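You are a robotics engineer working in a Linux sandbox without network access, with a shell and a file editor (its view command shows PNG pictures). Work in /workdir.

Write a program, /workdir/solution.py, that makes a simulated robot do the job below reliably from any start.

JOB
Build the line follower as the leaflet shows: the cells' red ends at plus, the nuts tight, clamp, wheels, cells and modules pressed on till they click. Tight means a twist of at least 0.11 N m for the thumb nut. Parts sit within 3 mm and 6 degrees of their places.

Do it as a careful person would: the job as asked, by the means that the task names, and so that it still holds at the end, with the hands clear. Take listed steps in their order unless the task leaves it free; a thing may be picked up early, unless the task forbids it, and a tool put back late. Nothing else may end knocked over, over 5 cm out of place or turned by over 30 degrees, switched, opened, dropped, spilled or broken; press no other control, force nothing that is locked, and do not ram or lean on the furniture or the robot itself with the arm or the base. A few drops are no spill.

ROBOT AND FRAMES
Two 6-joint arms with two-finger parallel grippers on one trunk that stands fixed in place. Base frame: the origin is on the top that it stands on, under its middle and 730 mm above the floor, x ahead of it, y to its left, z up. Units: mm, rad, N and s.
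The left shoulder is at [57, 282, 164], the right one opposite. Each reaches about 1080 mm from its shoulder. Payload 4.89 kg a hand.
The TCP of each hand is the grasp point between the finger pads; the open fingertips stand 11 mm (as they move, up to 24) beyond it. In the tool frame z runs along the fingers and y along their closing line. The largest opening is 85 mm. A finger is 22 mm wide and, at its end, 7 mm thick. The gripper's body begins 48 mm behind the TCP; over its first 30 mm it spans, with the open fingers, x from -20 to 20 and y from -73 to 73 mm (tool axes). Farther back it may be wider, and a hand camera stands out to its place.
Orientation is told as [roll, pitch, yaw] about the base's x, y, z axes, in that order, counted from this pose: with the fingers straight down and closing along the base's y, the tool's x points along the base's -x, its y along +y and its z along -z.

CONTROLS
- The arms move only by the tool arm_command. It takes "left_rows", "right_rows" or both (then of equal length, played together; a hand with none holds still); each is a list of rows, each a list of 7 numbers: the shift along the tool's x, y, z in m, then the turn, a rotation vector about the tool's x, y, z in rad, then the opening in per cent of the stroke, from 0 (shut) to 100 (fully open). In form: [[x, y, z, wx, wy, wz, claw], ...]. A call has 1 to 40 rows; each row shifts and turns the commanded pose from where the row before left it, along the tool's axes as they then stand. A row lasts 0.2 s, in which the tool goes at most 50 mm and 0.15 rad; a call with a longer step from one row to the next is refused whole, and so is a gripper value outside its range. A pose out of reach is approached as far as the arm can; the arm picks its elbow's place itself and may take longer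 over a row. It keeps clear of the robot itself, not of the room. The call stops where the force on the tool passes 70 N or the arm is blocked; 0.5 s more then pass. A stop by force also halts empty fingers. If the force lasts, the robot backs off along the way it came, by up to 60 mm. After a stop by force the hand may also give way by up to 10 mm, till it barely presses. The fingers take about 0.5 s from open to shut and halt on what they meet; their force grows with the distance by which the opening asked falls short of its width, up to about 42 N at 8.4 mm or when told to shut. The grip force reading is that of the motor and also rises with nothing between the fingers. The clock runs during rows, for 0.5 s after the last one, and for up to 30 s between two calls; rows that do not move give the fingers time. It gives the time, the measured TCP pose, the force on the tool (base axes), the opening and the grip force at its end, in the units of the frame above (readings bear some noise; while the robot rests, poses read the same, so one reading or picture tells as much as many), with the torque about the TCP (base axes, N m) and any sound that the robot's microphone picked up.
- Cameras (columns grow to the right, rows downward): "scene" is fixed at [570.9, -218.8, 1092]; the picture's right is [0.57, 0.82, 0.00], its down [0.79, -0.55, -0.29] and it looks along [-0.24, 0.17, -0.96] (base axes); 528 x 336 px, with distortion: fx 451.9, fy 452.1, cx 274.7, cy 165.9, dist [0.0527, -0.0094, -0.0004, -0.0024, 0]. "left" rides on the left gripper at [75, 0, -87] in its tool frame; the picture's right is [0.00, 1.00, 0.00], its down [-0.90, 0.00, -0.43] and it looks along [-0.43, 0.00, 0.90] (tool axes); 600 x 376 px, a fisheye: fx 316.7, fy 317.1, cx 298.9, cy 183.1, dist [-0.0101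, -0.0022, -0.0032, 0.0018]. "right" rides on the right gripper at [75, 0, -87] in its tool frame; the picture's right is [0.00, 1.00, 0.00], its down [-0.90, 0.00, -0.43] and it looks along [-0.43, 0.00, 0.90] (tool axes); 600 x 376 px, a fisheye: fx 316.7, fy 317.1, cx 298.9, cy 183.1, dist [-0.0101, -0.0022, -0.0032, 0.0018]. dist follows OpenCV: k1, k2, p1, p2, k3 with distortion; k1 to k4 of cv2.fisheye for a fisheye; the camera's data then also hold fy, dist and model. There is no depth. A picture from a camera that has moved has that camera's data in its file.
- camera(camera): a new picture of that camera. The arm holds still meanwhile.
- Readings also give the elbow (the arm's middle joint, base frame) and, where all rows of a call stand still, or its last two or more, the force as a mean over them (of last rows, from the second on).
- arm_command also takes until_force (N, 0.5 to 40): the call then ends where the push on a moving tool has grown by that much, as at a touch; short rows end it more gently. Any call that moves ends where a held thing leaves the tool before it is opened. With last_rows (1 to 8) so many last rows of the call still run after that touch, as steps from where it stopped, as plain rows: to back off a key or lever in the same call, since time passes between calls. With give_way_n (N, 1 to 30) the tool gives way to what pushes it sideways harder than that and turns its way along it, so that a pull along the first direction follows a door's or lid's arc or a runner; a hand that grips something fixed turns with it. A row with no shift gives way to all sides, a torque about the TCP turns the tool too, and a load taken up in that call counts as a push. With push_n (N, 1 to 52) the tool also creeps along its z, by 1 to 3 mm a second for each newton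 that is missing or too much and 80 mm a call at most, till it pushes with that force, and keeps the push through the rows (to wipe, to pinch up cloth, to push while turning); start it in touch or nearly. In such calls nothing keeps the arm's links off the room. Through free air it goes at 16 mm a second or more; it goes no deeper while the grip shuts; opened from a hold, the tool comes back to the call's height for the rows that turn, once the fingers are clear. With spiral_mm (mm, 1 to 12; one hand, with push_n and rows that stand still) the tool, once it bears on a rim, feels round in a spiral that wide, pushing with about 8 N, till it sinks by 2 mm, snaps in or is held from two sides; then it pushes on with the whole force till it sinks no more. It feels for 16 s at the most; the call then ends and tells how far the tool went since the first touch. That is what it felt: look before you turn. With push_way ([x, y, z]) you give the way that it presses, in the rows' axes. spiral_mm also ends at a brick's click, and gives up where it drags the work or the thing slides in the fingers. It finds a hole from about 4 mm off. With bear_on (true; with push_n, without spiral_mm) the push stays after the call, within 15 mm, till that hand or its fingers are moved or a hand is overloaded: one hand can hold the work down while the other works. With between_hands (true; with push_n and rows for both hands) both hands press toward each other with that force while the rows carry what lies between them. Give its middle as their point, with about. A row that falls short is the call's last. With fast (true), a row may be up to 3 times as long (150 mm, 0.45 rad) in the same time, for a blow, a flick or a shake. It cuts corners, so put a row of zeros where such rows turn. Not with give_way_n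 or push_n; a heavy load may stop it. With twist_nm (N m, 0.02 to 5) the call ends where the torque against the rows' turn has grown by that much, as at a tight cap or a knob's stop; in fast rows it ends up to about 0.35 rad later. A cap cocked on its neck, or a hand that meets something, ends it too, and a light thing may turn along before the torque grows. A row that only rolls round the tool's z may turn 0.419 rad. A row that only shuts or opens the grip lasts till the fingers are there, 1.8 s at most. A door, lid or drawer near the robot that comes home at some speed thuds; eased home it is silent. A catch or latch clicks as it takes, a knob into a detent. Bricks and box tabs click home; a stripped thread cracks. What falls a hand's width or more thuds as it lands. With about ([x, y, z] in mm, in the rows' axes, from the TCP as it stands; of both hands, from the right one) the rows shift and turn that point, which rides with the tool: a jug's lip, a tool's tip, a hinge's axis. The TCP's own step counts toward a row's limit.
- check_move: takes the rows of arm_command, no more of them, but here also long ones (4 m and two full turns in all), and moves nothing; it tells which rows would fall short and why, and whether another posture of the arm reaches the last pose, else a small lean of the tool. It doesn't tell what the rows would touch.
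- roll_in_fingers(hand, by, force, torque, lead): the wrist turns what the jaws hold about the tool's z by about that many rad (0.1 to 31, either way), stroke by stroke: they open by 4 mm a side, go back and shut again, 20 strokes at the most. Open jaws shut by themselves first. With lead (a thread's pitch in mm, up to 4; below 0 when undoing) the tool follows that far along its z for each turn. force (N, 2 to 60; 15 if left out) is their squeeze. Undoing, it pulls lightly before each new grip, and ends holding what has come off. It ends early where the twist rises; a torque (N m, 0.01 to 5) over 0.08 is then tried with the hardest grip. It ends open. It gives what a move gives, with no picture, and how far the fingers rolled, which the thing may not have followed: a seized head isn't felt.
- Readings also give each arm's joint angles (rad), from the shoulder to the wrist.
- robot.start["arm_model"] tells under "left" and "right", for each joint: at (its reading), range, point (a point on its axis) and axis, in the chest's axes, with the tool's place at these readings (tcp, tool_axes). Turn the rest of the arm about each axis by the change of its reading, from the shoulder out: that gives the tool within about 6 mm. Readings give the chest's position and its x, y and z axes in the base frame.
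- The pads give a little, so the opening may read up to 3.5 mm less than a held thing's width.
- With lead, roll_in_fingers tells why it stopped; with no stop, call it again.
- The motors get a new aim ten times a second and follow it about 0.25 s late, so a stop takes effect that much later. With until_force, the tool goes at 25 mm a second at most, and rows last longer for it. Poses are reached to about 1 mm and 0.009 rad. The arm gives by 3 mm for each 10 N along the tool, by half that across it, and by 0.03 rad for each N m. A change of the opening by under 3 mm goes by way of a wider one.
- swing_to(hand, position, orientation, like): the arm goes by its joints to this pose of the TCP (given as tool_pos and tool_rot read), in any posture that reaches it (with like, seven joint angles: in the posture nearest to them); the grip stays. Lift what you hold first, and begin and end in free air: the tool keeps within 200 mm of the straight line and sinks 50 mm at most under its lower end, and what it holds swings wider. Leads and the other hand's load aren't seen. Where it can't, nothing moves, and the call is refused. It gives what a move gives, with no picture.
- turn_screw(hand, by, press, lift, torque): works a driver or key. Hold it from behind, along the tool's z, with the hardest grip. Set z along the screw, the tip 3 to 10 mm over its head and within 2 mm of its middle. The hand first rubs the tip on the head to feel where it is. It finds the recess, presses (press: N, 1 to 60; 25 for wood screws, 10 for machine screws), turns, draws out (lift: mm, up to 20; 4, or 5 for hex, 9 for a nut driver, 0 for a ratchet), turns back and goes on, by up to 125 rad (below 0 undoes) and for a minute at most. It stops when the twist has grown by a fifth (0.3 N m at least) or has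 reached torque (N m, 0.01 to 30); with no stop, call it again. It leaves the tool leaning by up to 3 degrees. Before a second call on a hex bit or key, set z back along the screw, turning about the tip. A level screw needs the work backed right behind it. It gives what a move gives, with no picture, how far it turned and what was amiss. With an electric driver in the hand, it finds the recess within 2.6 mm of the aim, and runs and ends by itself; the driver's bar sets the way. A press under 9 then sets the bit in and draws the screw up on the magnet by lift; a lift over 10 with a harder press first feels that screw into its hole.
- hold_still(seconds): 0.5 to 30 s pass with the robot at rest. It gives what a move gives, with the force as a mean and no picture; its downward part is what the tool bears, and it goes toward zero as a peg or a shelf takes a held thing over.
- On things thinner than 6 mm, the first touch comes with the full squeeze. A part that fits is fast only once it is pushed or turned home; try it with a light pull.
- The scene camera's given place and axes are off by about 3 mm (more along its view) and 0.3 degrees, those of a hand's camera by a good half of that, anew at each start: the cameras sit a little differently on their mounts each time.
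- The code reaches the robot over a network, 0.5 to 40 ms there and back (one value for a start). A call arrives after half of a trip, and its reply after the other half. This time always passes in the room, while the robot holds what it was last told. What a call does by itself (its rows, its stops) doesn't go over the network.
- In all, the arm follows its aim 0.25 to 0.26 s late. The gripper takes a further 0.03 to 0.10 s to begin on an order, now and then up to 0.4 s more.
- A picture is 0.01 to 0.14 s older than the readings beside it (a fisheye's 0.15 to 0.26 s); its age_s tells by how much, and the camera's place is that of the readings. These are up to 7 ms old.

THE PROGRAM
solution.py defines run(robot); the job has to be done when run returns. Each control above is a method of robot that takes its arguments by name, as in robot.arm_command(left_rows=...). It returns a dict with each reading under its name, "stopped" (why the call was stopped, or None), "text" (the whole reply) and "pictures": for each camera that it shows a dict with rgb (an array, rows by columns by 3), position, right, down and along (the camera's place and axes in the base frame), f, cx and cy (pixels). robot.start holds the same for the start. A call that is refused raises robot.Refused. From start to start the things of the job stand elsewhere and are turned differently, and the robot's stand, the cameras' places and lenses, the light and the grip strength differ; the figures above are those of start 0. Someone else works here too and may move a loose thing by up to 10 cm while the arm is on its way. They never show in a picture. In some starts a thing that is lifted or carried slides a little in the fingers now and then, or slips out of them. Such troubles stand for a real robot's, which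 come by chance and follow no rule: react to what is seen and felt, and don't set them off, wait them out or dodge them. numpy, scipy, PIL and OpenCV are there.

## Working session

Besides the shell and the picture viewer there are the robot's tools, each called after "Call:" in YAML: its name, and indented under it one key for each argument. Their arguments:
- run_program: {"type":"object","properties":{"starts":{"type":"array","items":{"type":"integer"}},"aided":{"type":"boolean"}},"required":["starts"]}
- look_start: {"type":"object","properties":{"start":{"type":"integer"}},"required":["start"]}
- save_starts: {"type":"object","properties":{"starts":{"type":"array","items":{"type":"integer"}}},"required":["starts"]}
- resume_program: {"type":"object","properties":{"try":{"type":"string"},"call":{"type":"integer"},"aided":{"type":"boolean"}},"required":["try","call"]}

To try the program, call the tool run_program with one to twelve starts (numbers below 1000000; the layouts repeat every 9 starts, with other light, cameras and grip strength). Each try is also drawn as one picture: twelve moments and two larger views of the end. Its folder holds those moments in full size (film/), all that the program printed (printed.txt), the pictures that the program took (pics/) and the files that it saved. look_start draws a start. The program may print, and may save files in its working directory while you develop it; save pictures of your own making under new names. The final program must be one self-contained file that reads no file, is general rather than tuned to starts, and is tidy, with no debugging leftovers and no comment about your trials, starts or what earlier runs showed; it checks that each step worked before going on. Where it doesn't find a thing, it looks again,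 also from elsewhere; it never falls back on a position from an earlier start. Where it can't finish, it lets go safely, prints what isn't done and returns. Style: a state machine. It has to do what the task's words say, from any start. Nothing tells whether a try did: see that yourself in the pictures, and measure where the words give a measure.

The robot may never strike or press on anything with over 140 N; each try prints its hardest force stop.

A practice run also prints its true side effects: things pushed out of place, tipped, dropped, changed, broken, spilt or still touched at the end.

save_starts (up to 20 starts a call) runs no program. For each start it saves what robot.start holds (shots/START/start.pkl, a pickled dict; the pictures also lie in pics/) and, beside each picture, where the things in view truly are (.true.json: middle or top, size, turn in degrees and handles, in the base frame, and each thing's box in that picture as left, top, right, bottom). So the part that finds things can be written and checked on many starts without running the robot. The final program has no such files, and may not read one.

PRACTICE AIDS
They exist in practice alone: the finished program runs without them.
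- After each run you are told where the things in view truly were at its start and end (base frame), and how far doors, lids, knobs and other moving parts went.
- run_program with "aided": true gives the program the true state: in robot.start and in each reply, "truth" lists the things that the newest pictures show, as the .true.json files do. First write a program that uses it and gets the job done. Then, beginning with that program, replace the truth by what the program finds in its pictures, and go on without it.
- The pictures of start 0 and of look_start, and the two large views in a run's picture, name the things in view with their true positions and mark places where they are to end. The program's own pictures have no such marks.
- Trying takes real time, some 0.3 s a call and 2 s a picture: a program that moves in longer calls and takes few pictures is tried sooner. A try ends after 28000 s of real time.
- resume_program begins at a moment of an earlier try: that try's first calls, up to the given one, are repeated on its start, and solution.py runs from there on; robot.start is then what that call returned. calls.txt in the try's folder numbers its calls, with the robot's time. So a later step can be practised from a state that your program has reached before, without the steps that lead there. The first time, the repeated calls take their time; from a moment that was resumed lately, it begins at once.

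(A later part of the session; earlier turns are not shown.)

```bash
cd /workdir; cat src/h_job.py
```

```text
# ------------------------------------------------------------------------------------------------
# The job: each state does one thing, checks it, and returns the next state.
# ------------------------------------------------------------------------------------------------

SEATED = (3, 3, 0.005, 0.002, 0.002, 2)
PROBES = (0, -1.2, 1.2, -2.2)
NUT_TWIST, NUT_LEAD, NUT_STROKE, NUT_TRAVEL = 0.22, 0.7, 5.4, 4.1
MOST_SETBACKS = 8


def note(*a):
    pass


class Build:
    def __init__(self, robot):
        self.robot, self.arm = robot, Arm(robot, "right")
        self.mounting = inverse(self.arm.pose) @ View(robot.start["pictures"]["right"]).pose
        self.bench = self.planner = self.plan = self.held = self.imprint = self.goal = self.last_seen = None
        self.calibrated, self.excused, self.setbacks, self.misses = False, None, 0, 0

    def run(self):
        state = self.make_room
        while state:
            try:
                state = state()
            except (Trouble, self.robot.Refused, ValueError, IndexError) as trouble:
                print(f"{state.__name__}: {trouble}")
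                self.setbacks += 1
                state = self.recover if self.setbacks <= MOST_SETBACKS + 2 * bool(self.held) else self.give_up

    # Moving and looking

    def travel(self, goal, opening=None):
        """Goes low over everything to the goal; the fingers change their opening once they are clear."""
        arm = self.arm
        way = self.planner.route(goal, max(arm.width, opening or 0), self.held)
        if opening and abs(opening - arm.opening) > 1 and way[0][2, 3] > arm.aim[2, 3] + 3:
            arm.move(way.pop(0))
        arrived = arm.move(*way, opening=opening, rest=3)
        self.check_grip()
        if not arrived:
            raise Trouble("the arm did not get there")

    def check_grip(self):
        if self.held and self.arm.width < 0.5 * self.plan.grip.width:
            self.held, self.last_seen = None, self.arm.pose[:3, 3]
            raise Trouble(f"the {self.plan.thing.kind.name} slipped out")

    def look(self):
        data = self.arm.call("camera", camera="right")["pictures"]["right"]
        return Sight(data, self.arm.pose, self.arm.width, self.mounting, self.bench.things())

    def look_at(self, target, distance, wish=None):
        wish = upright(yaw_and_lean(self.arm.pose[:3, :3])[0]) if wish is None else wish
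        self.travel(self.planner.viewpoint(target, distance, wish), STROKE)
        return self.look()

    def look_round(self, target, yaw, views):
        """Pictures of the target from several headings, pitches and distances."""
        return [self.look_at(target, distance, upright(yaw + np.radians(heading)) @ spin(Y * np.radians(pitch)))
                for heading, pitch, distance in views]

    def look_out(self, bearing):
        """A picture from high up, for when the kit is not known yet."""
        arm = self.arm
        raised = moved(arm.aim, Z * max(300 - arm.aim[2, 3], 0))
        goal = pose(arm.chain.point[0] * [1, 1, 0] + spin(Z * bearing) @ (440, 0, 380), upright(bearing))
        arm.move(raised, *arm.sweep(raised, arm.joints, goal), rest=3)
        return View(arm.call("camera", camera="right")["pictures"]["right"])

    def take_stock(self, sight, fallen=False):
        """Forgets the loose parts that are not where they were, and adds those that are new in the picture."""
        bench = self.bench
        for thing in list(bench.loose):
            if sight.sees(sight.project(thing.place), 12):
                before = thing.pose
                if not thing.stray:
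                    refine_at_rest(thing, sight, bench.things(thing), bench.ground, (6, 3, 1.5))
                rating = rate(thing, sight, bench.things(thing))
                if not rating.good or rating.seen < 0.8:
                    thing.pose = before
                if rating.absent if thing.stray else rating.seen > 0.7 and rating.gain < 0:
                    note("forgot", thing, rating)
                    bench.loose.remove(thing)
        kinds = [kind for kind in KINDS if bench.wanted(kind)]
        for thing in Search(sight, bench.things(), bench.ground).parts(kinds, fallen):
            bench.loose = [known for known in bench.loose if np.linalg.norm((known.place - thing.place)[:2]) > 12] + [thing]
            note("found", thing)

    def measure_chassis(self, sight, others):
        bench = self.bench
        others = [bench.tray, *bench.loose, *others]
        before = bench.chassis.pose
        refine(bench.assembly, [sight], others, SEATED, searches=(5, 2.5, 1.5))
        note("chassis", gap(before, bench.chassis.pose), rate(bench.chassis, sight, others + bench.assembly[1:]))

    # The states

    def make_room(self):
        """Folds the left wrist up, so that the right hand has the whole tray."""
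        left = Arm(self.robot, "left")
        start = left.joints
        folded = np.minimum(start + [0, 0, 0, 0.45, 1.3, 0], left.chain.range[:, 1] - 0.08)
        to_tool = left.aim @ inverse(left.chain.forward(start)[0])
        left.move(*[to_tool @ left.chain.forward(q)[0] for q in np.linspace(start, folded, 11)[1:]])
        return self.find_kit

    def find_kit(self):
        """Finds the chassis from afar, and then from above which way round it lies."""
        views = [self.look_out((-0.6, 0.7, 0, 1.3)[self.setbacks % 4])] if self.setbacks else []
        views.append(View(self.arm.call("camera", camera="scene")["pictures"]["scene"]))
        for guess in itertools.chain(*map(red_plates, views)):
            self.bench = Bench(guess @ turn(Z, 180 * (apply(inverse(guess), self.arm.aim[:3, 3])[1] > 0)))
            self.planner = Planner(self.arm, self.bench, self.mounting, self.setbacks)
            sight = self.look_at(guess[:3, 3], 290)
            rated = []
            for place, heading in itertools.product([guess] + red_plates(sight)[:1], (0, 180)):
                chassis = Thing(CHASSIS, place @ turn(Z, heading))
                refine([chassis], [sight], [], (20, 20, 5, 0.002, 0.002, 10), searches=(12, 8, 5, 3, 1.5))
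                rated.append((rate(chassis, sight, [Thing(TRAY, chassis.pose)]), chassis))
            rating, chassis = max(rated, key=lambda pair: pair[0].gain * pair[0].edges)
            if rating.good:
                self.bench.tray.pose = self.bench.chassis.pose = chassis.pose
                return self.calibrate
        raise Trouble("the kit was not found")

    def calibrate(self):
        """Measures the chassis from all sides, and with it how the camera sits on the hand."""
        bench = self.bench
        sights = self.look_round(bench.chassis.place, yaw_and_lean(self.arm.pose[:3, :3])[0], (
            (-90, 22, 170), (-90, -15, 230), (0, -20, 170), (0, 22, 230), (90, 22, 170), (90, -15, 230)))
        self.mounting = refine([bench.chassis], sights, [bench.tray], (10, 10, 10, 0.002, 0.002, 5),
                               searches=(6, 4, 2.5, 1.5), mounting=self.mounting)
        bench.tray.pose = bench.chassis.pose
        if np.median([rate(bench.chassis, sight, [bench.tray]).edges for sight in sights]) < 0.5:
            raise Trouble("the chassis could not be measured")
        self.calibrated, self.setbacks, self.last_seen = True, 0, bench.chassis.place
        return self.survey

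    def survey(self):
        """Looks along the tray until all parts are found; after a setback, for fallen ones too."""
        bench = self.bench
        along = bench.tray.pose[:3, 0] * np.sign(bench.tray.pose[:3, 0] @ (bench.tray.place - self.arm.chain.point[0]))
        wish = upright(np.arctan2(along[1], along[0]) + 0.5 * (self.setbacks % 3 - 1) * (self.setbacks > 0))
        for distance in np.linspace(370, -270, 7) - 25 * (self.setbacks % 3):
            self.take_stock(self.look_at(bench.tray.place + along * distance + Z * FLOOR, 220, wish), self.setbacks > 0)
            if not bench.missing():
                break
        bench.nests = bench.nests or [Thing(thing.kind, thing.pose) for thing in bench.loose]
        missing = bench.missing()
        if missing and (self.setbacks < 2 or self.next_seat().kind in missing):
            raise Trouble(f"not every {missing[0].name} was found")
        self.excused = missing
        return self.choose

    def search(self):
        """Looks from four sides for a part that got lost: where it was last, or else on the chassis."""
        bench, seat = self.bench, self.next_seat()
        place = bench.chassis.place if self.setbacks % 3 == 2 else self.last_seen
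        bearing = place - self.arm.chain.point[0]
        sights = self.look_round(place * [1, 1, 0] + 50 * Z, np.arctan2(bearing[1], bearing[0]) + 0.2 * (self.setbacks % 4 - 1),
                                 ((0, 22, 230), (-100, -8, 230), (0, -12, 230), (100, -8, 230)))
        thing = Hunt(bench.missing()[0], sights, bench.things()).find(place, bench.chassis.pose @ seat.pose)
        note("found", thing)
        bench.loose += [thing] if thing else []
        return self.choose

    def next_seat(self):
        return next((seat for seat in SEATS if seat not in self.bench.fitted), None)

    def choose(self):
        """Plans the leaflet's next step; a part that has fallen is taken before its fellows."""
        bench, seat = self.bench, self.next_seat()
        if seat is None:
            return self.finish
        if self.setbacks > MOST_SETBACKS:
            return self.give_up
        if bench.missing() and (bench.missing() != self.excused or seat.kind in self.excused):
            return self.survey
        things = [thing for thing in bench.loose if thing.kind is seat.kind]
        things = [thing for thing in things if thing.stray] or things
        self.planner = Planner(self.arm, bench, self.mounting, self.setbacks)
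        self.plan = self.planner.to_seat(things, seat) or self.planner.aside(things, seat)
        if not self.plan:
            raise Trouble(f"there is no way to take the {seat.name}")
        self.plan.thing.pose, self.misses = self.plan.origin, 0
        self.goal = inverse(self.bench.chassis.pose) @ self.plan.goal
        return self.approach

    def approach(self):
        """Looks at the part from just above it, and from the side if glare hides it."""
        bench, plan, thing = self.bench, self.plan, self.plan.thing
        hover, count, self.last_seen = backed(thing.pose @ plan.hold, HOVER), len(bench.loose), thing.place
        for aside in (0, 45, -45):
            self.travel(self.planner.above(hover @ shift(y=aside)), STROKE)
            sight = self.look()
            self.take_stock(sight, self.setbacks > 0)
            if thing not in bench.loose or np.linalg.norm(thing.place - plan.origin[:3, 3]) > 6:
                return self.choose
            rating = rate(thing, sight, bench.things(thing))
            note("hover", thing, rating)
            if rating.good or thing.stray:
                return self.grasp if len(bench.loose) <= count else self.choose
        bench.loose.remove(thing)
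        raise Trouble(f"the {thing.kind.name} could not be made out")

    def grasp(self):
        arm, plan, thing = self.arm, self.plan, self.plan.thing
        pick = thing.pose @ plan.hold
        arm.move(backed(pick, HOVER), backed(pick, 30), opening=plan.opening, rest=2)
        if not any(arm.move(pick, step=5, until_force=6) for _ in range(2)) and np.linalg.norm(gap(arm.pose, pick)[:3]) > 3:
            raise Trouble(f"the fingers met something at the {thing.kind.name}")
        arm.settle(pick, 0.8, 2)
        arm.move(opening=0, rest=2)
        note("shut", arm.width, gap(pick, arm.pose))
        if not -3.5 < arm.width - plan.grip.width < 2.5:
            arm.move(opening=plan.opening)
            raise Trouble(f"the {thing.kind.name} is not between the fingers")
        nominal = inverse(plan.hold)
        self.held = Thing(thing.kind, nudged(nominal, gap(nominal, inverse(arm.pose) @ thing.pose) * [1, 0, 1, 0, 1, 0]))
        self.imprint = Imprint(self.look(), self.held, plan.grip.point)
        self.bench.loose.remove(thing)
        if plan.fallen_in:
            return self.insert
        arm.move(moved(arm.aim, 14 * Z), step=10)
        self.check_grip()
        return self.carry

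    def way_in(self):
        """The tool's pose with the part at its goal, the way there, and how far ahead of it the part engages."""
        chassis, seat = self.bench.chassis.pose, self.plan.seat
        way, engage = (chassis[:3, :3] @ seat.way, seat.engage) if seat else (-Z, 2)
        return chassis @ self.goal @ inverse(self.held.pose), way, engage

    def carry(self):
        """Brings the part just short of its place, and measures it and the chassis in one picture."""
        arm, held, plan = self.arm, self.held, self.plan
        home, way, engage = self.way_in()
        short = moved(home, -way * (engage + 8 - SAG * way[2]))
        if np.linalg.norm(np.cross(gap(arm.aim, short)[:3], way)) > 8:
            self.travel(short)
        else:
            arm.move(short, step=10, rest=3)
        sight = self.look()
        self.check_grip()
        expected, held.pose = held.pose, self.imprint.compare(sight, may_tilt=held.kind not in (PILLAR, NUT))
        note("in hand", gap(expected, held.pose))
        self.measure_chassis(sight, [Thing(held.kind, arm.pose @ held.pose)])
        if np.linalg.norm(gap(expected, held.pose) * [1, 1, 1, 30, 30, 30]) > 2:
            part = Thing(held.kind, self.bench.chassis.pose @ self.goal)
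            if not self.planner.placing(part, plan.grip, inverse(held.pose), way)[0]:
                if plan.seat:
                    raise Trouble(f"the {held.kind.name} has slid too far in the fingers")
                askew = pose(part.place, (home @ held.pose)[:3, :3])
                self.goal = inverse(self.bench.chassis.pose) @ grounded(held.kind, askew, lowest(held.kind, part.pose))
        return self.insert

    def insert(self):
        """Feels the part into its place and presses it home."""
        arm, plan, seat = self.arm, self.plan, self.plan.seat
        home, way, engage = self.way_in()
        push, clicks, downward = seat.push if seat else 0, arm.clicks, way[2] < -0.5
        home = home if downward else moved(home, Z * PROBES[self.misses])

        def left():
            return gap(arm.pose, home)[:3] @ way

        def is_home(slack=2):
            return arm.clicks > clicks or left() < slack and (plan.fallen_in or not push)

        def press(force, **options):
            for _ in range(4):
                before = left()
                rows = 3 + int(max(before - 3, 0) / 2)
                arm.move(rest=rows, push_n=force, push_way=(arm.pose[:3, :3].T @ way).tolist(), **options)
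                note("  press", force, *options, left(), gap(home, arm.pose), arm.force, arm.clicks - clicks)
                bears = not push and left() < 1 and -arm.force @ way > 2
                if arm.clicks > clicks or options or bears or before - left() < 1 or left() < -5:
                    break

        if not plan.fallen_in:
            ready = moved(home, -way * (engage + 3.5))
            arm.move(ready, rest=2)
            arm.settle(ready)
        arm.move(moved(arm.aim, way * (left() + 0.5)), step=2, until_force=5)
        note("  touch", left(), gap(home, arm.pose), arm.force, arm.clicks - clicks)
        self.check_grip()
        press(10 if push else 5)
        if seat and not is_home(seat.slack) and left() > engage - 2.5 and self.misses and downward:
            press(max(push, 8), spiral_mm=3)
        if seat and not is_home() and (left() < engage - 4 or self.misses and downward):
            press(push or 12)
        self.check_grip()
        if is_home(seat.slack if seat else 20):
            return self.tighten if seat and seat.kind is NUT else self.release
        arm.move(moved(arm.aim, -way * max(engage + 6 - left(), 3)), step=5, rest=2)
        self.misses, plan.fallen_in = self.misses + 1, False
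        if self.misses == len(PROBES):
            raise Trouble(f"the {self.held.kind.name} does not go into its place")
        return self.carry

    def centre_on_nut(self, height):
        """Sets the open hand upright over the stud."""
        arm, stud = self.arm, (self.bench.chassis.pose @ self.goal)[:3, 3]
        centred = pose(np.r_[stud[:2], height], upright(yaw_and_lean(arm.pose[:3, :3])[0]))
        arm.settle(centred, 0.6)

    def tighten(self):
        """Spins the nut most of the way down in long strokes, then rolls it in the fingers till it stands the twist."""
        arm, grip, rolled = self.arm, NUT.grips[0], 0
        seated = (self.bench.chassis.pose @ self.goal)[2, 3]
        height = np.clip((arm.pose @ self.held.pose)[2, 3], seated, seated + NUT_TRAVEL) + fingertip(grip.width) - grip.depth
        self.held, self.last_seen = None, arm.pose[:3, 3]
        for _ in range(6):
            arm.move(opening=grip.width + 8)
            self.centre_on_nut(height)
            arm.roll(-NUT_STROKE / 2 - arm.joints[5])
            self.centre_on_nut(height)
            arm.move(opening=grip.width - 3)
            if arm.width < grip.width - 2:
                raise Trouble("the nut is not on its stud")
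            height -= NUT_LEAD * NUT_STROKE / (2 * np.pi)
            ok = arm.roll(NUT_STROKE, twist_nm=NUT_TWIST / 2)
            note("  stroke", arm.width, arm.force, arm.reading("torque") * 100, arm.reply["stopped"])
            if not ok:
                break
        arm.move(opening=grip.width + 8)
        arm.roll(-arm.joints[5])
        while rolled < 50 and "hold nothing" not in (arm.reply["stopped"] or ""):
            self.centre_on_nut(height)
            reply = arm.call("roll_in_fingers", hand="right", by=31, force=15, torque=NUT_TWIST, lead=NUT_LEAD)
            arm.aim, arm.opening, rolled = arm.pose, arm.width, rolled + max(reply["fingers rolled"], 3)
            note("  rolled", rolled, reply["stopped"])
            height = arm.pose[2, 3]
            if "torque asked for" in (reply["stopped"] or ""):
                return self.release
        raise Trouble("the nut did not come tight")

    def release(self):
        arm, self.held, self.last_seen = self.arm, None, self.arm.pose[:3, 3]
        arm.move(opening=max(self.plan.release, arm.opening))
        arm.move(backed(arm.aim, 30), step=15, rest=2)
        return self.inspect

    def inspect(self):
        """Looks whether the part stays where it was put."""
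        bench, plan, seat = self.bench, self.plan, self.plan.seat
        thing = Thing(plan.thing.kind, bench.chassis.pose @ self.goal)
        bench.loose.append(thing)
        self.travel(self.planner.above(backed(self.arm.aim, 30)), STROKE)
        sight = self.look()
        if not seat:
            self.take_stock(sight, True)
            return self.choose
        self.measure_chassis(sight, [])
        bench.loose.remove(thing)
        thing.pose = bench.chassis.pose @ seat.pose
        refine([thing], [sight], bench.things(), (3, 3, 0.3, 1, 1, 5))
        rating, off = rate(thing, sight, bench.things()), gap(bench.chassis.pose @ seat.pose, thing.pose)
        note("inspect", off, rating)
        if not plan.fallen_in and (rating.absent or np.linalg.norm(off[:3]) > 3 or np.linalg.norm(off[3:]) > 0.1):
            raise Trouble(f"the {seat.name} is not in its place")
        bench.fitted[seat], self.setbacks = Thing(seat.kind, bench.chassis.pose @ seat.pose), 0
        return self.choose

    def put_back(self):
        """Sets the part down where it came from or, failing that, on a vacant place."""
        bench, plan = self.bench, self.plan
        at_origin = plan.seat and not plan.thing.stray
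        goal = plan.origin if at_origin else bench.vacant(self.held.kind, plan.origin[:3, :3], self.planner.random)
        plan.seat, plan.release, plan.fallen_in, self.misses = None, plan.opening, False, 0
        self.goal = inverse(bench.chassis.pose) @ goal
        return self.carry

    def recover(self):
        """Gets the hand free and clear, so that the step can be planned anew."""
        arm, bench = self.arm, self.bench
        if not self.calibrated:
            return self.find_kit
        if self.held:
            return self.put_back
        if arm.width < STROKE - 5:
            arm.move(opening=max(arm.width, 10) + 4)
            arm.move(backed(arm.aim, 30), moved(backed(arm.aim, 30), 30 * Z), step=15, rest=2)
        self.planner = Planner(arm, bench, self.mounting, self.setbacks)
        if not bench.missing():
            self.take_stock(self.look_at(self.last_seen, 220), True)
        return self.search if bench.missing() else self.choose

    def give_up(self):
        """Sets down what the hand holds, draws back, and tells what is not done."""
        arm = self.arm
        with contextlib.suppress(self.robot.Refused):
            if self.held:
                arm.move(moved(arm.aim, -Z * (arm.aim[2, 3] - 20)), step=5, until_force=4)
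            arm.move(opening=min(arm.width + 8, STROKE))
            arm.move(moved(arm.aim, Z * max(200 - arm.aim[2, 3], 0)), step=20)
        print("Not done:", ", ".join(seat.name for seat in SEATS if not self.bench or seat not in self.bench.fitted))
        return None

    def finish(self):
        """Draws the hand clear."""
        self.arm.move(moved(self.arm.aim, 100 * Z))
        print("The line follower is built.")
        return None


def run(robot):
    Build(robot).run()
```

```bash
cd /workdir/dev; python lg.py 24 '*' 70 | cut -c1-900; cat harness.py
```

```text
== 24_start10
  first motor: touches 1 hovers 2;  DROP motor 4 12 [-75.5 7.3 65.8];!! carry: the motor slipped out; found motor(108.1 -241.8 21.0 | -0 1 0)
  clamp: touches 0 hovers 1;  DROP clamp 17 20 [-0.7 38.6 73.4];!! carry: the clamp slipped out; found clamp(218.8 -215.0 64.9 | -178 -0 180);!! choose: there is no way to take the clamp;!! choose: there is no way to take the clamp;!! choose: there is no way to take the clamp;!! choose: there is no way to take the clamp;!! Not done: clamp, first wheel, second wheel, line sensor, cell 1, ce
  last: give_up clamp t=250 real=415 call=116 pic=37
== 24_start11
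  first wheel: touches 1 hovers 1;  forgot pillar(27.3 -369.6 27.3 | 0 0 -45) s0.73 p1.00 e0.44 g-4
  second wheel: touches 1 hovers 1;  found pillar(26.9 -369.5 27.3 | 0 0 -40)
  line sensor: touches 1 hovers 2; 
  cell 2: touches 1 hovers 2; !! grasp: the cell slipped out; found None; found cell(630.7 -243.5 18.1 | -0 -0 180); true slide [0.2 -1.0 -0.4] tilt 16 39
  pillar 2: touches 1 hovers 2;  call 262 arm_command ['stopped in row 13 (right hand): the held thing;!! carry: the pillar slipped out; found None; found pillar(199.4 -282.3 27.3 | 0 0 -40)
  thumb nut 2: touches 0 hovers 1;  DROP thumb nut 10 13 [34.7 -65.0 94.9];!! carry: the thumb nut slipped out; found thumb nut(294.9 -299.9 40.8 | -75 -22 85);!! choose: there is no way to take the thumb nut 2; found thumb nut(597.6 -223.8 20.5 | 92 0 -169);!! choose: there is no way to take the thumb nut 2;!! choose: there is no way to take the thumb nut 2;!! choose: there is no way to take the thumb nut 2;!! Not done: thumb nut 2, thumb nut 3, thumb nut 4, sonar, motor drive
  last: give_up thumb nut 2 t=883 real=1417 call=453 pic=105
== 24_start12
  first wheel: touches 2 hovers 2;  DROP wheel 9 12 [-74.9 57.3 23.7];!! carry: the arm did not get there
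  second wheel: touches 3 hovers 2;  DROP wheel 9 12 [76.5 59.0 25.4];!! carry: the arm did not get there;in hand [2.1 0.0 2.3 0.0 -3.3 0.0]; true slide [2.0 -0.4 1.8] tilt 88 84;in hand [0.1 0.0 -0.1 0.0 -2.2 0.0]
  line sensor: touches 1 hovers 2; 
  cell 2: touches 1 hovers 1;  true slide [-0.6 -0.5 -0.2] tilt 1 22
  pillar 1: touches 2 hovers 1; 
  pillar 2: touches 2 hovers 1; 
  top deck: touches 0 hovers 1;  DROP top deck 15 18 [7.0 7.9 87.8];!! carry: the top deck slipped out; found top deck(220.0 -244.8 72.0 | 0 -0 0);!! choose: there is no way to take the top deck;!! choose: there is no way to take the top deck;!! choose: there is no way to take the top deck;!! choose: there is no way to take the top deck;!! Not done: top deck, thumb nut 1, thumb nut 2, thumb nut 3, thumb nu
  last: give_up top deck t=699 real=1133 call=404 pic=83
== 24_start13
  first motor: touches 0 hovers 1;  DROP motor 8 12 [-31.3 18.2 52.8];!! carry: the motor slipped out; found motor(188.9 -214.0 39.9 | -1 1 -0);!! choose: there is no way to take the first motor;!! choose: there is no way to take the first motor;!! choose: there is no way to take the first motor;!! choose: there is no way to take the first motor;!! Not done: first motor, second motor, clamp, first wheel, second whe
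  last: give_up first motor t=148 real=279 call=53 pic=23
== 24_start14
  line sensor: touches 1 hovers 2; 
  cell 2: touches 1 hovers 1;  true slide [-0.3 -0.1 -0.0] tilt 1 24
  pillar 2: touches 1 hovers 2;  DROP pillar 8 18 [-35.5 18.9 103.9];!! carry: the pillar slipped out; found pillar(251.6 -263.6 26.9 | -179 2 -43)
  thumb nut 1: touches 2 hovers 3;  DROP thumb nut 13 20 [-16.3 63.4 97.5];!! carry: the thumb nut slipped out; found thumb nut(335.5 -213.4 78.0 | 178 -0 62); plan aside thumb nut(335.5 -213.4 78.0 | -179 1 -163) w 22.4 lean 49 ; true slide [-0.3 -0.0 0.1] tilt 0 89
  thumb nut 4: touches 1 hovers 2;  DROP thumb nut 1 20 [-99.2 -14.0 46.7];!! carry: the thumb nut slipped out; found thumb nut(209.2 -270.8 21.0 | 134 87 25); true slide [0.1 -0.0 0.2] tilt 90 2
  controller: touches 0 hovers 1;  DROP controller 16 20 [0.5 7.5 92.7];!! carry: the controller slipped out; found controller(319.5 -244.5 80.7 | -0 -0 0);!! choose: there is no way to take the controller;!! choose: there is no way to take the controller;!! choose: there is no way to take the controller;!! choose: there is no way to take the controller;!! Not done: controller
  last: give_up controller t=1452 real=2445 call=744 pic=122
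== 24_start15
  second motor: touches 2 hovers 3;  DROP motor 6 12 [31.9 19.8 96.5];!! carry: the motor slipped out; found motor(284.9 -231.7 21.4 | 178 -1 175); plan aside motor(284.9 -231.7 21.4 | 178 -1 175) w 61 lean 36 35
  line sensor: touches 0 hovers 2;  DROP line sensor 7 10 [0.2 -89.5 48.2];!! carry: the line sensor slipped out; found line sensor(220.6 -343.6 36.1 | -3 0 -0);!! choose: there is no way to take the line sensor;!! choose: there is no way to take the line sensor;!! choose: there is no way to take the line sensor;!! choose: there is no way to take the line sensor;!! Not done: line sensor, cell 1, cell 2, pillar 1, pillar 2, pillar 3
  last: give_up line sensor t=399 real=710 call=205 pic=54
== 24_start16
  clamp: touches 1 hovers 1; in hand [0.0 0.0 2.7 0.0 0.0 0.0]; true slide [-0.3 -0.4 3.1] tilt 0 0
  line sensor: touches 1 hovers 2; 
  cell 2: touches 1 hovers 1;  true slide [0.2 0.6 -0.4] tilt 1 23
  pillar 2: touches 1 hovers 2;  call 231 arm_command ['stopped in row 15 (right hand): the held thing;!! carry: the pillar slipped out; found pillar(72.9 -299.5 26.9 | -0 1 -27)
  thumb nut 2: touches 0 hovers 1;  DROP thumb nut 11 15 [33.8 -66.2 93.6];!! carry: the thumb nut slipped out; found thumb nut(253.9 -319.6 83.0 | 178 2 -139);!! choose: there is no way to take the thumb nut 2;!! choose: there is no way to take the thumb nut 2;!! choose: there is no way to take the thumb nut 2;!! choose: there is no way to take the thumb nut 2;!! Not done: thumb nut 2, thumb nut 3, thumb nut 4, sonar, motor drive
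  last: give_up thumb nut 2 t=748 real=1174 call=404 pic=86
== 24_start17
  second motor: touches 2 hovers 1; 
  line sensor: touches 1 hovers 2; 
  cell 2: touches 0 hovers 1;  DROP cell 27 30 [0.1 -54.5 59.4];!! carry: the cell slipped out; found cell(219.0 -297.6 45.2 | 0 1 1);!! choose: there is no way to take the cell 2;!! choose: there is no way to take the cell 2;!! choose: there is no way to take the cell 2;!! choose: there is no way to take the cell 2;!! Not done: cell 2, pillar 1, pillar 2, pillar 3, pillar 4, top deck,
  last: give_up cell 2 t=381 real=651 call=219 pic=53
== 24_start18
  line sensor: touches 1 hovers 2; 
  cell 2: touches 1 hovers 1;  true slide [-0.6 -0.2 -0.6] tilt 1 21
  top deck: touches 2 hovers 1; 
  thumb nut 2: touches 0 hovers 1;  DROP thumb nut 16 19 [33.5 -65.7 92.5];!! carry: the thumb nut slipped out; found thumb nut(254.6 -318.5 83.0 | -178 -2 -142);!! choose: there is no way to take the thumb nut 2;!! choose: there is no way to take the thumb nut 2;!! choose: there is no way to take the thumb nut 2;!! choose: there is no way to take the thumb nut 2;!! Not done: thumb nut 2, thumb nut 3, thumb nut 4, sonar, motor drive
  last: give_up thumb nut 2 t=733 real=1244 call=406 pic=82
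== 24_start19
  second motor: touches 2 hovers 1; 
  second wheel: touches 2 hovers 2;  DROP wheel 8 12 [75.5 56.9 26.3];!! carry: the arm did not get there;in hand [0.5 0.0 2.0 0.0 -3.0 0.0]; true slide [0.9 1.0 1.8] tilt 88 85
  line sensor: touches 1 hovers 2; 
  cell 2: touches 1 hovers 1;  true slide [-1.1 -0.3 -0.1] tilt 1 22
  pillar 1: touches 0 hovers 1;  DROP pillar 13 16 [-33.0 82.7 108.6];!! carry: the pillar slipped out; found pillar(185.2 -171.0 45.6 | 1 0 -0);!! choose: there is no way to take the pillar 1;!! choose: there is no way to take the pillar 1;!! choose: there is no way to take the pillar 1;!! choose: there is no way to take the pillar 1;!! Not done: pillar 1, pillar 2, pillar 3, pillar 4, top deck, thumb n
  last: give_up pillar 1 t=445 real=773 call=257 pic=61
== 24_start20
  first wheel: touches 1 hovers 1;  forgot pillar(27.3 -368.2 27.0 | 0 0 -50) s0.71 p1.00 e0.40 g-5
  second wheel: touches 1 hovers 1;  found pillar(26.9 -369.4 27.0 | -0 0 -50)
  line sensor: touches 1 hovers 2; 
  cell 2: touches 1 hovers 1;  true slide [-0.3 0.3 -0.4] tilt 1 21
  top deck: touches 0 hovers 1;  DROP top deck 15 18 [0.2 8.7 91.3];!! carry: the top deck slipped out; found top deck(320.6 -245.3 71.6 | -0 0 -0);!! choose: there is no way to take the top deck;!! choose: there is no way to take the top deck;!! choose: there is no way to take the top deck;!! choose: there is no way to take the top deck;!! Not done: top deck, thumb nut 1, thumb nut 2, thumb nut 3, thumb nu
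  last: give_up top deck t=569 real=955 call=322 pic=80
== 24_start21
  line sensor: touches 1 hovers 2; 
  cell 2: touches 1 hovers 1;  true slide [0.3 0.2 0.2] tilt 0 22
  thumb nut 3: touches 0 hovers 3;  DROP thumb nut 19 21 [35.8 83.6 94.8];!! carry: the thumb nut slipped out; found thumb nut(251.9 -140.9 16.7 | 179 -3 -171); plan aside thumb nut(251.9 -140.9 16.7 | 177 -1 -103) w 22.4 lean 21 ;!! grasp: the thumb nut is not between the fingers; plan aside thumb nut(251.9 -140.9 16.7 | 177 -1 -103) w 22.4 lean 21 ; call 474 arm_command ['stopped in row 3 (right hand): the held thing ;!! grasp: the thumb nut slipped out; found thumb nut(249.2 -38.4 42.5 | 77 13 -12);!! choose: there is no way to take the thumb nut 3; found thumb nut(257.4 -142.2 16.0 | -0 0 -40);!! choose: there is no way to take the thumb nut 3;!! Not done: thumb nut 3, thumb nut 4, sonar, motor driver, controller
  last: give_up thumb nut 3 t=922 real=1572 call=487 pic=90
import lib,pickle,time,traceback,sys,cfg
from lib import *
np.set_printoptions(precision=1,suppress=True,linewidth=200)
Mi=inverse(turn(Z,45))
def show(T):
    m=Mi@T; return '(%.1f %.1f %.1f | %.0f %.0f %.0f)'%(*m[:3,3],*Rotation.from_matrix(m[:3,:3]).as_euler('xyz',degrees=True))
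def go(robot):
    F=open('log.txt','w'); t0=time.time(); S=[]; n=[0]; TR=[]
    def fmt(a):
        if isinstance(a,Thing): return a.kind.name+show(a.pose)
        if isinstance(a,Rating): return 's%.2f p%.2f e%.2f g%.0f'%(a.seen,a.paint,a.edges,a.gain)
        if isinstance(a,np.ndarray) and a.shape==(6,): return '['+' '.join('%.1f'%x for x in a*[1,1,1,57.3,57.3,57.3])+']'
        if isinstance(a,np.ndarray): return '['+' '.join('%.1f'%x for x in a.ravel())+']'
        if isinstance(a,float): return '%.1f'%a
        return str(a)
    def note(*a):
        if a[0] in ('chassis','inspect','shut','  touch','  press','  rolled'):
            a=[np.r_[Mi[:3,:3]@x[:3],Mi[:3,:3]@x[3:]] if isinstance(x,np.ndarray) and x.shape==(6,) else Mi[:3,:3]@x if isinstance(x,np.ndarray) and x.shape==(3,) else x for x in a]
        print(' ',*map(fmt,a),file=F,flush=True)
        if a[0]=='in hand' and 'truth' in robot.start:
            now=truth_in_tool((b.arm.pose@b.held.pose)[:3,3])
            if 1.6<np.linalg.norm(now[0]-ref[0][0])<30 or np.linalg.norm(now[0])<40 and abs(now[1]-ref[0][1])>4: print('   true slide',fmt(now[0]-ref[0][0]),'tilt',ref[0][1],now[1],file=F,flush=True)
    ref=[None]
    def truth_in_tool(p):
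        t=min(TR[-1][1],key=lambda t:np.linalg.norm(t['centre']-p))
        return apply(inverse(b.arm.pose),t['centre']),t.get('tilt')
    lib.note=note
    def pr(*a):
        print(*a); print('!!',*a,file=F,flush=True)
        if isinstance(sys.exc_info()[1],(ValueError,IndexError)): traceback.print_exc(file=F)
    lib.print=pr
    call=Arm.call; armed=[False]; dropped=set(); rng=np.random.default_rng(int(robot.start['pictures']['scene']['rgb'].sum()))
    lib.MOST_SETBACKS=cfg.MOST_SETBACKS; first=rng.choice(cfg.FIRST)
    def logged(self,control,**k):
        rows=k.get('right_rows')
        if armed[0] and cur[0]=='carry' and rows and len(rows)>=7:
            armed[0]=False; T=self.aim; over=[]
            for i,row in enumerate(rows):
                T=T@pose(np.array(row[:3])*1000,spin(np.array(row[3:6]))); q=apply(inverse(b.bench.chassis.pose),T[:3,3])
                if abs(q[0])<50 and abs(q[1])<95: over.append(i)
            i=rng.choice(over) if over and rng.random()<cfg.OVER else rng.integers(1,len(rows)-2)
            i=min(i,len(rows)-2); claw=min(100,(self.width+7)/.85)
            k['right_rows']=rows[:i]+[row[:6]+[claw] for row in rows[i:i+2]]
            call(self,control,**k); r=call(self,control,right_rows=[[0]*7]*3); r['stopped']='the held thing left the tool'
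            note('DROP',b.held.kind.name,i,len(rows),apply(inverse(b.bench.chassis.pose),self.pose[:3,3])); return r
        r=call(self,control,**k); n[0]+=1
        ex=[l[:170] for l in r['text'].split('\n') if l.startswith(('stopped','heard'))]
        if ex and not ('until_force' in k or 'push_n' in k or control=='roll_in_fingers') or any('thud' in l or 'leaves' in l or 'left the' in l for l in ex): note('   call',n[0],control,ex)
        if 'truth' in r and control=='camera': TR.append((len(S),r['truth']))
        return r
    Arm.call=logged
    move=Arm.move
    def mv(self,*way,**k):
        ok=move(self,*way,**k)
        if not ok and way and not ('until_force' in k or 'push_n' in k): note('   move failed',n[0],gap(self.pose,way[-1]),self.reply['stopped'],self.force,self.joints)
        return ok
    Arm.move=mv
    b=Build(robot); look=b.look; cur=['']
    def l():
        s=look(); d=dict(b.arm.reply['pictures']['right']); d['rgb']=cv2.imencode('.png',d['rgb'])[1]
        S.append(dict(pic=d,tool=b.arm.pose,width=b.arm.width,mount=b.mounting,state=cur[0],seat=b.next_seat() and b.next_seat().name,held=b.held and (b.held.kind.name,b.held.pose),
          tray=b.bench.tray.pose,chassis=b.bench.chassis.pose,fitted=[(k.name,t.pose) for k,t in b.bench.fitted.items()],loose=[(t.kind.name,t.pose) for t in b.bench.loose],goal=b.goal,last=b.last_seen))
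        if cur[0]=='grasp':
            S[-1]['state']='shut'
            if 'truth' in robot.start: ref[0]=truth_in_tool(b.plan.thing.place)
        return s
    b.look=l
    for name in 'make_room find_kit calibrate survey search choose approach grasp carry insert tighten release inspect recover put_back give_up finish'.split():
        if not hasattr(b,name): continue
        def wrap_(f,name=name):
            def g():
                cur[0]=name
                if name not in ('approach','grasp','release','insert','inspect','carry','tighten'):
                    print(name,b.bench and b.next_seat() and b.next_seat().name,'t=%.0f real=%.0f call=%d pic=%d'%(b.arm.reply['t'],time.time()-t0,n[0],len(S)),file=F,flush=True)
                if name=='grasp' and b.next_seat() not in dropped:
                    dropped.add(b.next_seat()); armed[0]=SEATS.index(b.next_seat())>=first and rng.random()<cfg.DROP
                if name=='insert': armed[0]=False
                r=f()
                if name=='choose' and r==b.approach: note('plan','seat' if b.plan.seat else 'aside',b.plan.thing,'w',b.plan.grip.width,'lean %.0f %.0f'%(lean(b.plan.origin@b.plan.hold),lean(b.plan.goal@b.plan.hold)))
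                return r
            g.__name__=name; return g
        setattr(b,name,wrap_(getattr(b,name)))
    try: b.run()
    except Exception: traceback.print_exc(file=F); raise
    finally:
        F.flush(); pickle.dump(dict(S=S,TR=TR),open('data.pkl','wb'))
```

```bash
cd /workdir; cat src/a_geometry.py src/c_arm.py
```

```text
"""Builds the line follower kit with the right arm and its hand camera."""

import collections
import contextlib
import functools
import itertools
import re
from dataclasses import dataclass

import cv2
import numpy as np
from scipy.ndimage import gaussian_filter
from scipy.spatial.transform import Rotation

# ------------------------------------------------------------------------------------------------
# Poses are 4 x 4 matrices in mm.
# ------------------------------------------------------------------------------------------------

X, Y, Z = np.eye(3)


def unit(v):
    return v / (np.linalg.norm(v, axis=-1, keepdims=True) + 1e-12)


def combinations(*values):
    return np.array(list(itertools.product(*values)), float)


def spin(vector):
    return cv2.Rodrigues(np.asarray(vector, float))[0]


def spin_vector(R):
    return Rotation.from_matrix(R).as_rotvec()


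def pose(p=(0, 0, 0), R=np.eye(3)):
    T = np.eye(4)
    T[:3, :3], T[:3, 3] = R, p
    return T


def turn(axis, degrees):
    return pose(R=spin(axis * np.radians(degrees)))


def shift(x=0.0, y=0.0, z=0.0):
    return pose((x, y, z))


def inverse(T):
    return np.linalg.inv(T)


def apply(T, points):
    return np.asarray(points, float) @ T[:3, :3].T + T[:3, 3]


def moved(T, by):
    return pose(T[:3, 3] + by, T[:3, :3])


def nudged(T, step):
    """T shifted by step[:3] and turned about its own origin by step[3:], both in the base's axes."""
    return pose(T[:3, 3] + step[:3], spin(step[3:]) @ T[:3, :3])


def gap(A, B):
    """The step that takes A to B."""
    return np.r_[B[:3, 3] - A[:3, 3], spin_vector(B[:3, :3] @ A[:3, :3].T)]


def angle_between(a, b):
    return np.degrees(np.arccos(np.clip(unit(a) @ unit(b), -1, 1)))


# ------------------------------------------------------------------------------------------------
# Shapes are unions of painted boxes and cylinders.
# ------------------------------------------------------------------------------------------------

def box(centre, size, paint):
    return -1, centre, size, paint, 0


def bevelled(centre, size, bevel, paint):
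    return [box(centre, np.array(size) - 2 * bevel * (1 - axis), paint) for axis in (X, Y, Z)]


def rod(axis, centre, diameter, length, paint, bore=0):
    size = [diameter] * 3
    size[axis] = length
    return axis, centre, size, paint, bore


class Shape:
    def __init__(self, solids):
        self.axis = np.array([s[0] for s in solids])
        self.centre = np.array([s[1] for s in solids], float)
        self.half = np.array([s[2] for s in solids], float) / 2
        self.paint, self.bore = np.array([s[3] for s in solids]), np.array([s[4] for s in solids]) / 2
        self.radial = ((np.arange(3) != self.axis[:, None]) & (self.axis[:, None] >= 0)).astype(float)
        self.radius = (self.half * self.radial).max(1)
        self.low, self.high = (self.centre - self.half).min(0), (self.centre + self.half).max(0)
        self.middle, self.reach = (self.low + self.high) / 2, np.linalg.norm(self.high - self.low) / 2
        self.edges = self._edges()
        self.skin = self.points(*self.edges[:2])

    def _edges(self, spacing=1.8):
        """Samples along all sharp edges: the solid, the place in its unit box and the tangent."""
        solid, place, tangent = [], [], []
        for i, (axis, half) in enumerate(zip(self.axis, self.half)):
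            for a in range(3) if axis < 0 else [axis]:
                b, c = (a + 1) % 3, (a + 2) % 3
                A, B, C = np.eye(3)[[a, b, c]]
                if axis < 0:
                    n = int(min(2 * half[a] / spacing, 4 + half[a] / 2))
                    for t, s, r in itertools.product((np.arange(n) + 1) / (n + 1) * 2 - 1, (-1, 1), (-1, 1)):
                        solid.append(i), place.append(t * A + s * B + r * C), tangent.append(A)
                else:
                    n = int(np.clip(2 * np.pi * half[b] / spacing, 12, 60))
                    radii = [1, self.bore[i] / half[b]] if self.bore[i] else [1]
                    for t, s, r in itertools.product(np.arange(n) * 2 * np.pi / n, (-1, 1), radii):
                        solid.append(i), place.append(s * A + r * (np.cos(t) * B + np.sin(t) * C))
                        tangent.append(np.cos(t) * C - np.sin(t) * B)
        return np.array(solid), np.array(place), np.array(tangent)

    def outline(self, eye):
        """The sharp edges and the cylinders' contour lines as seen from eye."""
        solid, place, tangent = ([a] for a in self.edges)
        for i in np.flatnonzero(self.axis >= 0):
            A, away = np.eye(3)[self.axis[i]], (eye - self.centre[i]) * self.radial[i]
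            lean = self.radius[i] / (np.linalg.norm(away) + 1e-9)
            n = int(self.half[i] @ A)
            if lean < 0.7 and n:
                along = ((np.arange(n) + 1) / (n + 1) * 2 - 1)[:, None] * A
                for s in (-1, 1):
                    place.append(along + unit(away) * lean + s * np.cross(A, unit(away)) * np.sqrt(1 - lean ** 2))
                    solid.append(np.full(n, i)), tangent.append(np.tile(A, (n, 1)))
        return np.concatenate(solid), np.concatenate(place), np.concatenate(tangent)

    def points(self, solid, place):
        return self.centre[solid] + self.half[solid] * place

    def cast(self, eye, rays):
        """Depth and paint of each ray's first hit; the depth is inf for a miss."""
        rays = np.where(np.abs(rays) < 1e-9, 1e-9, rays)
        offset = self.centre - eye
        mid = [np.outer(1 / rays[:, a], offset[:, a]) for a in range(3)]
        span = [np.outer(1 / np.abs(rays[:, a]), self.half[:, a]) for a in range(3)]
        enters = [m - s for m, s in zip(mid, span)]
        leave = np.minimum(np.minimum(mid[0] + span[0], mid[1] + span[1]), mid[2] + span[2])
        a, b = rays ** 2 @ self.radial.T + 1e-12, rays @ (offset * self.radial).T
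        square = b * b - a * ((offset ** 2 * self.radial).sum(1) - self.radius ** 2)
        root, is_round = np.sqrt(np.maximum(square, 0)), self.axis >= 0
        enters.append(np.where(is_round, np.where(square > 0, (b - root) / a, np.inf), -np.inf))
        leave = np.minimum(leave, np.where(is_round, (b + root) / a, np.inf))
        enter = np.maximum(np.maximum(enters[0], enters[1]), np.maximum(enters[2], enters[3]))
        if self.bore.any():
            root = np.sqrt(np.maximum(square - a * (self.radius ** 2 - self.bore ** 2), 0)) * (self.bore > 0)
            enter = np.where(np.abs(a * enter - b) < root, (b + root) / a, enter)
        enter = np.where((enter < leave) & (enter > 0), enter, np.inf)
        return enter.min(1), self.paint[enter.argmin(1)]

    def touches(self, points, room):
        """Whether any point is nearer to the shape than its room."""
        near = ((points > self.low - room[:, None]) & (points < self.high + room[:, None])).all(1)
        if not near.any():
            return False
        points, room = points[near], room[near, None]
        k = ((self.centre + self.half > (points - room).min(0)) & (self.centre - self.half < (points + room).max(0))).all(1)
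        d = np.abs(points[:, None] - self.centre[k])
        across = np.linalg.norm(d * self.radial[k], axis=2, keepdims=True) - self.radius[k, None]
        d = np.where(self.radial[k] > 0, across / np.where(across > 0, np.sqrt(2), 1), d - self.half[k])
        return (np.linalg.norm(np.maximum(d, 0), axis=2) + np.minimum(d.max(2), 0) < room).any()


# ------------------------------------------------------------------------------------------------
# The arm
# ------------------------------------------------------------------------------------------------

DOWN = np.diag([-1.0, 1.0, -1.0])
STROKE = 85.0
JOINTS = [0, 1, 3, 4, 5, 6]


class Trouble(Exception):
    """A step did not work out."""


def upright(yaw, lean=np.zeros(3)):
    """The tool's axes: fingers down, turned by yaw, then leant by a level rotation vector."""
    return spin(lean) @ spin(Z * yaw) @ DOWN


def yaw_and_lean(R):
    lean = unit(np.cross(-Z, R[:, 2])) * np.radians(angle_between(-Z, R[:, 2]))
    level = spin(-lean) @ R @ DOWN
    return np.arctan2(level[1, 0], level[0, 0]), lean


def wrap(angle):
    return (angle + np.pi) % (2 * np.pi) - np.pi


class Chain:
    """The kinematics of one arm."""

    def __init__(self, start, side):
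        model, chest = start["arm_model"][side], pose(start["chest position"], np.array(start["chest axes"]).T)
        self.at, self.range = np.array(model["at"])[JOINTS], np.array(model["range"])[JOINTS]
        self.point = apply(chest, model["point"])[JOINTS]
        self.axis = unit(np.array(model["axis"])[JOINTS] @ chest[:3, :3].T)
        self.tool = chest @ pose(model["tcp"], Rotation.from_matrix(np.array(model["tool_axes"]).T).as_matrix())

    def forward(self, q):
        """The tool's pose, and a point and the axis of each joint."""
        T, points, axes = np.eye(4), [], []
        for point, axis, angle in zip(self.point, self.axis, q - self.at):
            points.append(apply(T, point)), axes.append(T[:3, :3] @ axis)
            R = spin(axis * angle)
            T = T @ pose(point - R @ point, R)
        return T @ self.tool, np.array(points), np.array(axes)

    def solve(self, target, q):
        """The joint angles near q that give this pose, or None."""
        weight = np.repeat([1 / 300, 1], 3)
        for _ in range(40):
            T, points, axes = self.forward(q)
            error = gap(T, target) * weight
            if np.linalg.norm(error) < 1e-3:
                q = np.r_[q[:5], wrap(q[5])]
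                return q if ((q > self.range[:, 0] + 0.06) & (q < self.range[:, 1] - 0.06)).all() else None
            J = np.c_[np.cross(axes, T[:3, 3] - points), axes].T * weight[:, None]
            step = np.linalg.solve(J.T @ J + 1e-4 * np.eye(6), J.T @ error)
            q = q + step / max(1, np.abs(step).max() / 0.5)
        return None


class Arm:
    def __init__(self, robot, side):
        self.robot, self.side, self.reply = robot, side, dict(robot.start)
        self.chain = Chain(robot.start, side)
        self.aim, self.opening, self.clicks = self.pose, min(self.width, STROKE), 0

    def call(self, control, **arguments):
        self.reply.update({"stopped": None, **getattr(self.robot, control)(**arguments)})
        self.clicks += any(re.match("heard.*(snap|click)", line) for line in self.reply["text"].splitlines())
        return self.reply

    def reading(self, name):
        return np.array(self.reply[f"{self.side}_{name}"], float)

    @property
    def pose(self):
        return pose(self.reading("tool_pos"), Rotation.from_euler("xyz", self.reading("tool_rot")).as_matrix() @ DOWN)

    @property
    def joints(self):
        return self.reading("joint angles")[JOINTS]

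    @property
    def width(self):
        return float(self.reading("gripper_width"))

    @property
    def force(self):
        return self.reading("force")

    def row(self, A, B):
        step = inverse(A) @ B
        claw = float(np.clip(100 * self.opening / STROKE, 0, 100))
        return [*(step[:3, 3] / 1000).tolist(), *spin_vector(step[:3, :3]).tolist(), claw]

    def line(self, A, B, step=45.0):
        """Poses from A to B, a row apart."""
        whole = gap(A, B)
        n = int(np.ceil(max(np.linalg.norm(whole[:3]) / step, np.linalg.norm(whole[3:]) / 0.14, 1)))
        return [nudged(A, whole * (i + 1) / n) for i in range(n)]

    def move(self, *way, opening=None, step=45.0, rest=1, **options):
        """Goes through these poses and rests for some rows; tells whether the call ran to its end."""
        self.opening = self.opening if opening is None else opening
        poses = [self.aim]
        for target in way:
            poses += self.line(poses[-1], target, step)
        poses += [poses[-1]] * rest
        rows = [self.row(A, B) for A, B in zip(poses, poses[1:])]
        for i in range(0, len(rows), 40):
            if self.call("arm_command", **{f"{self.side}_rows": rows[i:i + 40]}, **options)["stopped"]:
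                break
        miss = gap(self.pose, poses[-1])
        arrived = not self.reply["stopped"] and np.linalg.norm(miss[:3]) < 7 and np.linalg.norm(miss[3:]) < 0.06
        at_ease = rest > 1 and np.linalg.norm(self.force) < 3
        self.aim = self.pose if at_ease or not arrived or "push_n" in options else poses[-1]
        return arrived

    def roll(self, angle, **options):
        """Turns the tool about its own axis; tells whether the call ran to its end."""
        n = int(abs(angle) / 0.41) + 1
        rows = [self.row(np.eye(4), pose(R=spin(Z * angle / n)))] * n + [self.row(np.eye(4), np.eye(4))]
        self.call("arm_command", **{f"{self.side}_rows": rows}, **options)
        self.aim = self.pose
        return not self.reply["stopped"]

    def settle(self, target, tolerance=0.3, tries=4):
        """Corrects the aim until the measured pose is the target."""
        for _ in range(tries):
            miss = gap(self.pose, target)
            if np.linalg.norm(miss[:3] * [1, 1, 0.5]) < tolerance and np.linalg.norm(miss[3:]) < tolerance / 60:
                break
            self.move(nudged(self.aim, miss * 0.8), rest=2)

    def posture(self, T):
        """The joint angles for this pose with the elbow up, or None."""
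        ends = (self.chain.tool, T)
        wrists = [P[:3, 3] - 242 * P[:3, 2] - self.chain.point[0] for P in ends]
        swing = wrap(np.diff([np.arctan2(wrist[1], wrist[0]) for wrist in wrists])[0])
        yaw = np.diff([yaw_and_lean(P[:3, :3])[0] for P in ends])[0]
        q = self.chain.solve(T, self.chain.at + [swing, 0, 0, 0, 0, wrap(swing - yaw)])
        return q if q is not None and q[2] > 0.35 and 0.5 < q[4] < 2.6 and abs(q[5]) < 2.9 else None

    def sweep(self, A, qa, B):
        """Poses from A to B that turn the hand the way round which its last joint allows."""
        qb = self.posture(B)
        if qb is None:
            raise Trouble("a pose is out of reach")
        (yaw_a, lean_a), (yaw_b, lean_b) = yaw_and_lean(A[:3, :3]), yaw_and_lean(B[:3, :3])
        by_joints = (qb[0] - qa[0]) - (qb[5] - qa[5])
        swing = by_joints + wrap(yaw_b - yaw_a - by_joints)
        n = int(max(abs(swing) / 0.55, np.linalg.norm(lean_b - lean_a) / 0.55, 0)) + 1
        return [pose(A[:3, 3] + s * (B - A)[:3, 3], upright(yaw_a + s * swing, lean_a + s * (lean_b - lean_a)))
                for s in (np.arange(n) + 1) / n]

    def reaches(self, *way):
        poses = [self.aim, *way]
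        rows = [self.row(A, B) for A, B in zip(poses, poses[1:])]
        return "every row is in reach" in self.robot.check_move(**{f"{self.side}_rows": rows})["text"]

    def can_go(self, first, *more):
        return self.reaches(*self.sweep(self.aim, self.joints, first), *more)

    def can_work(self, *way):
        return all(self.posture(T) is not None for T in way)
```

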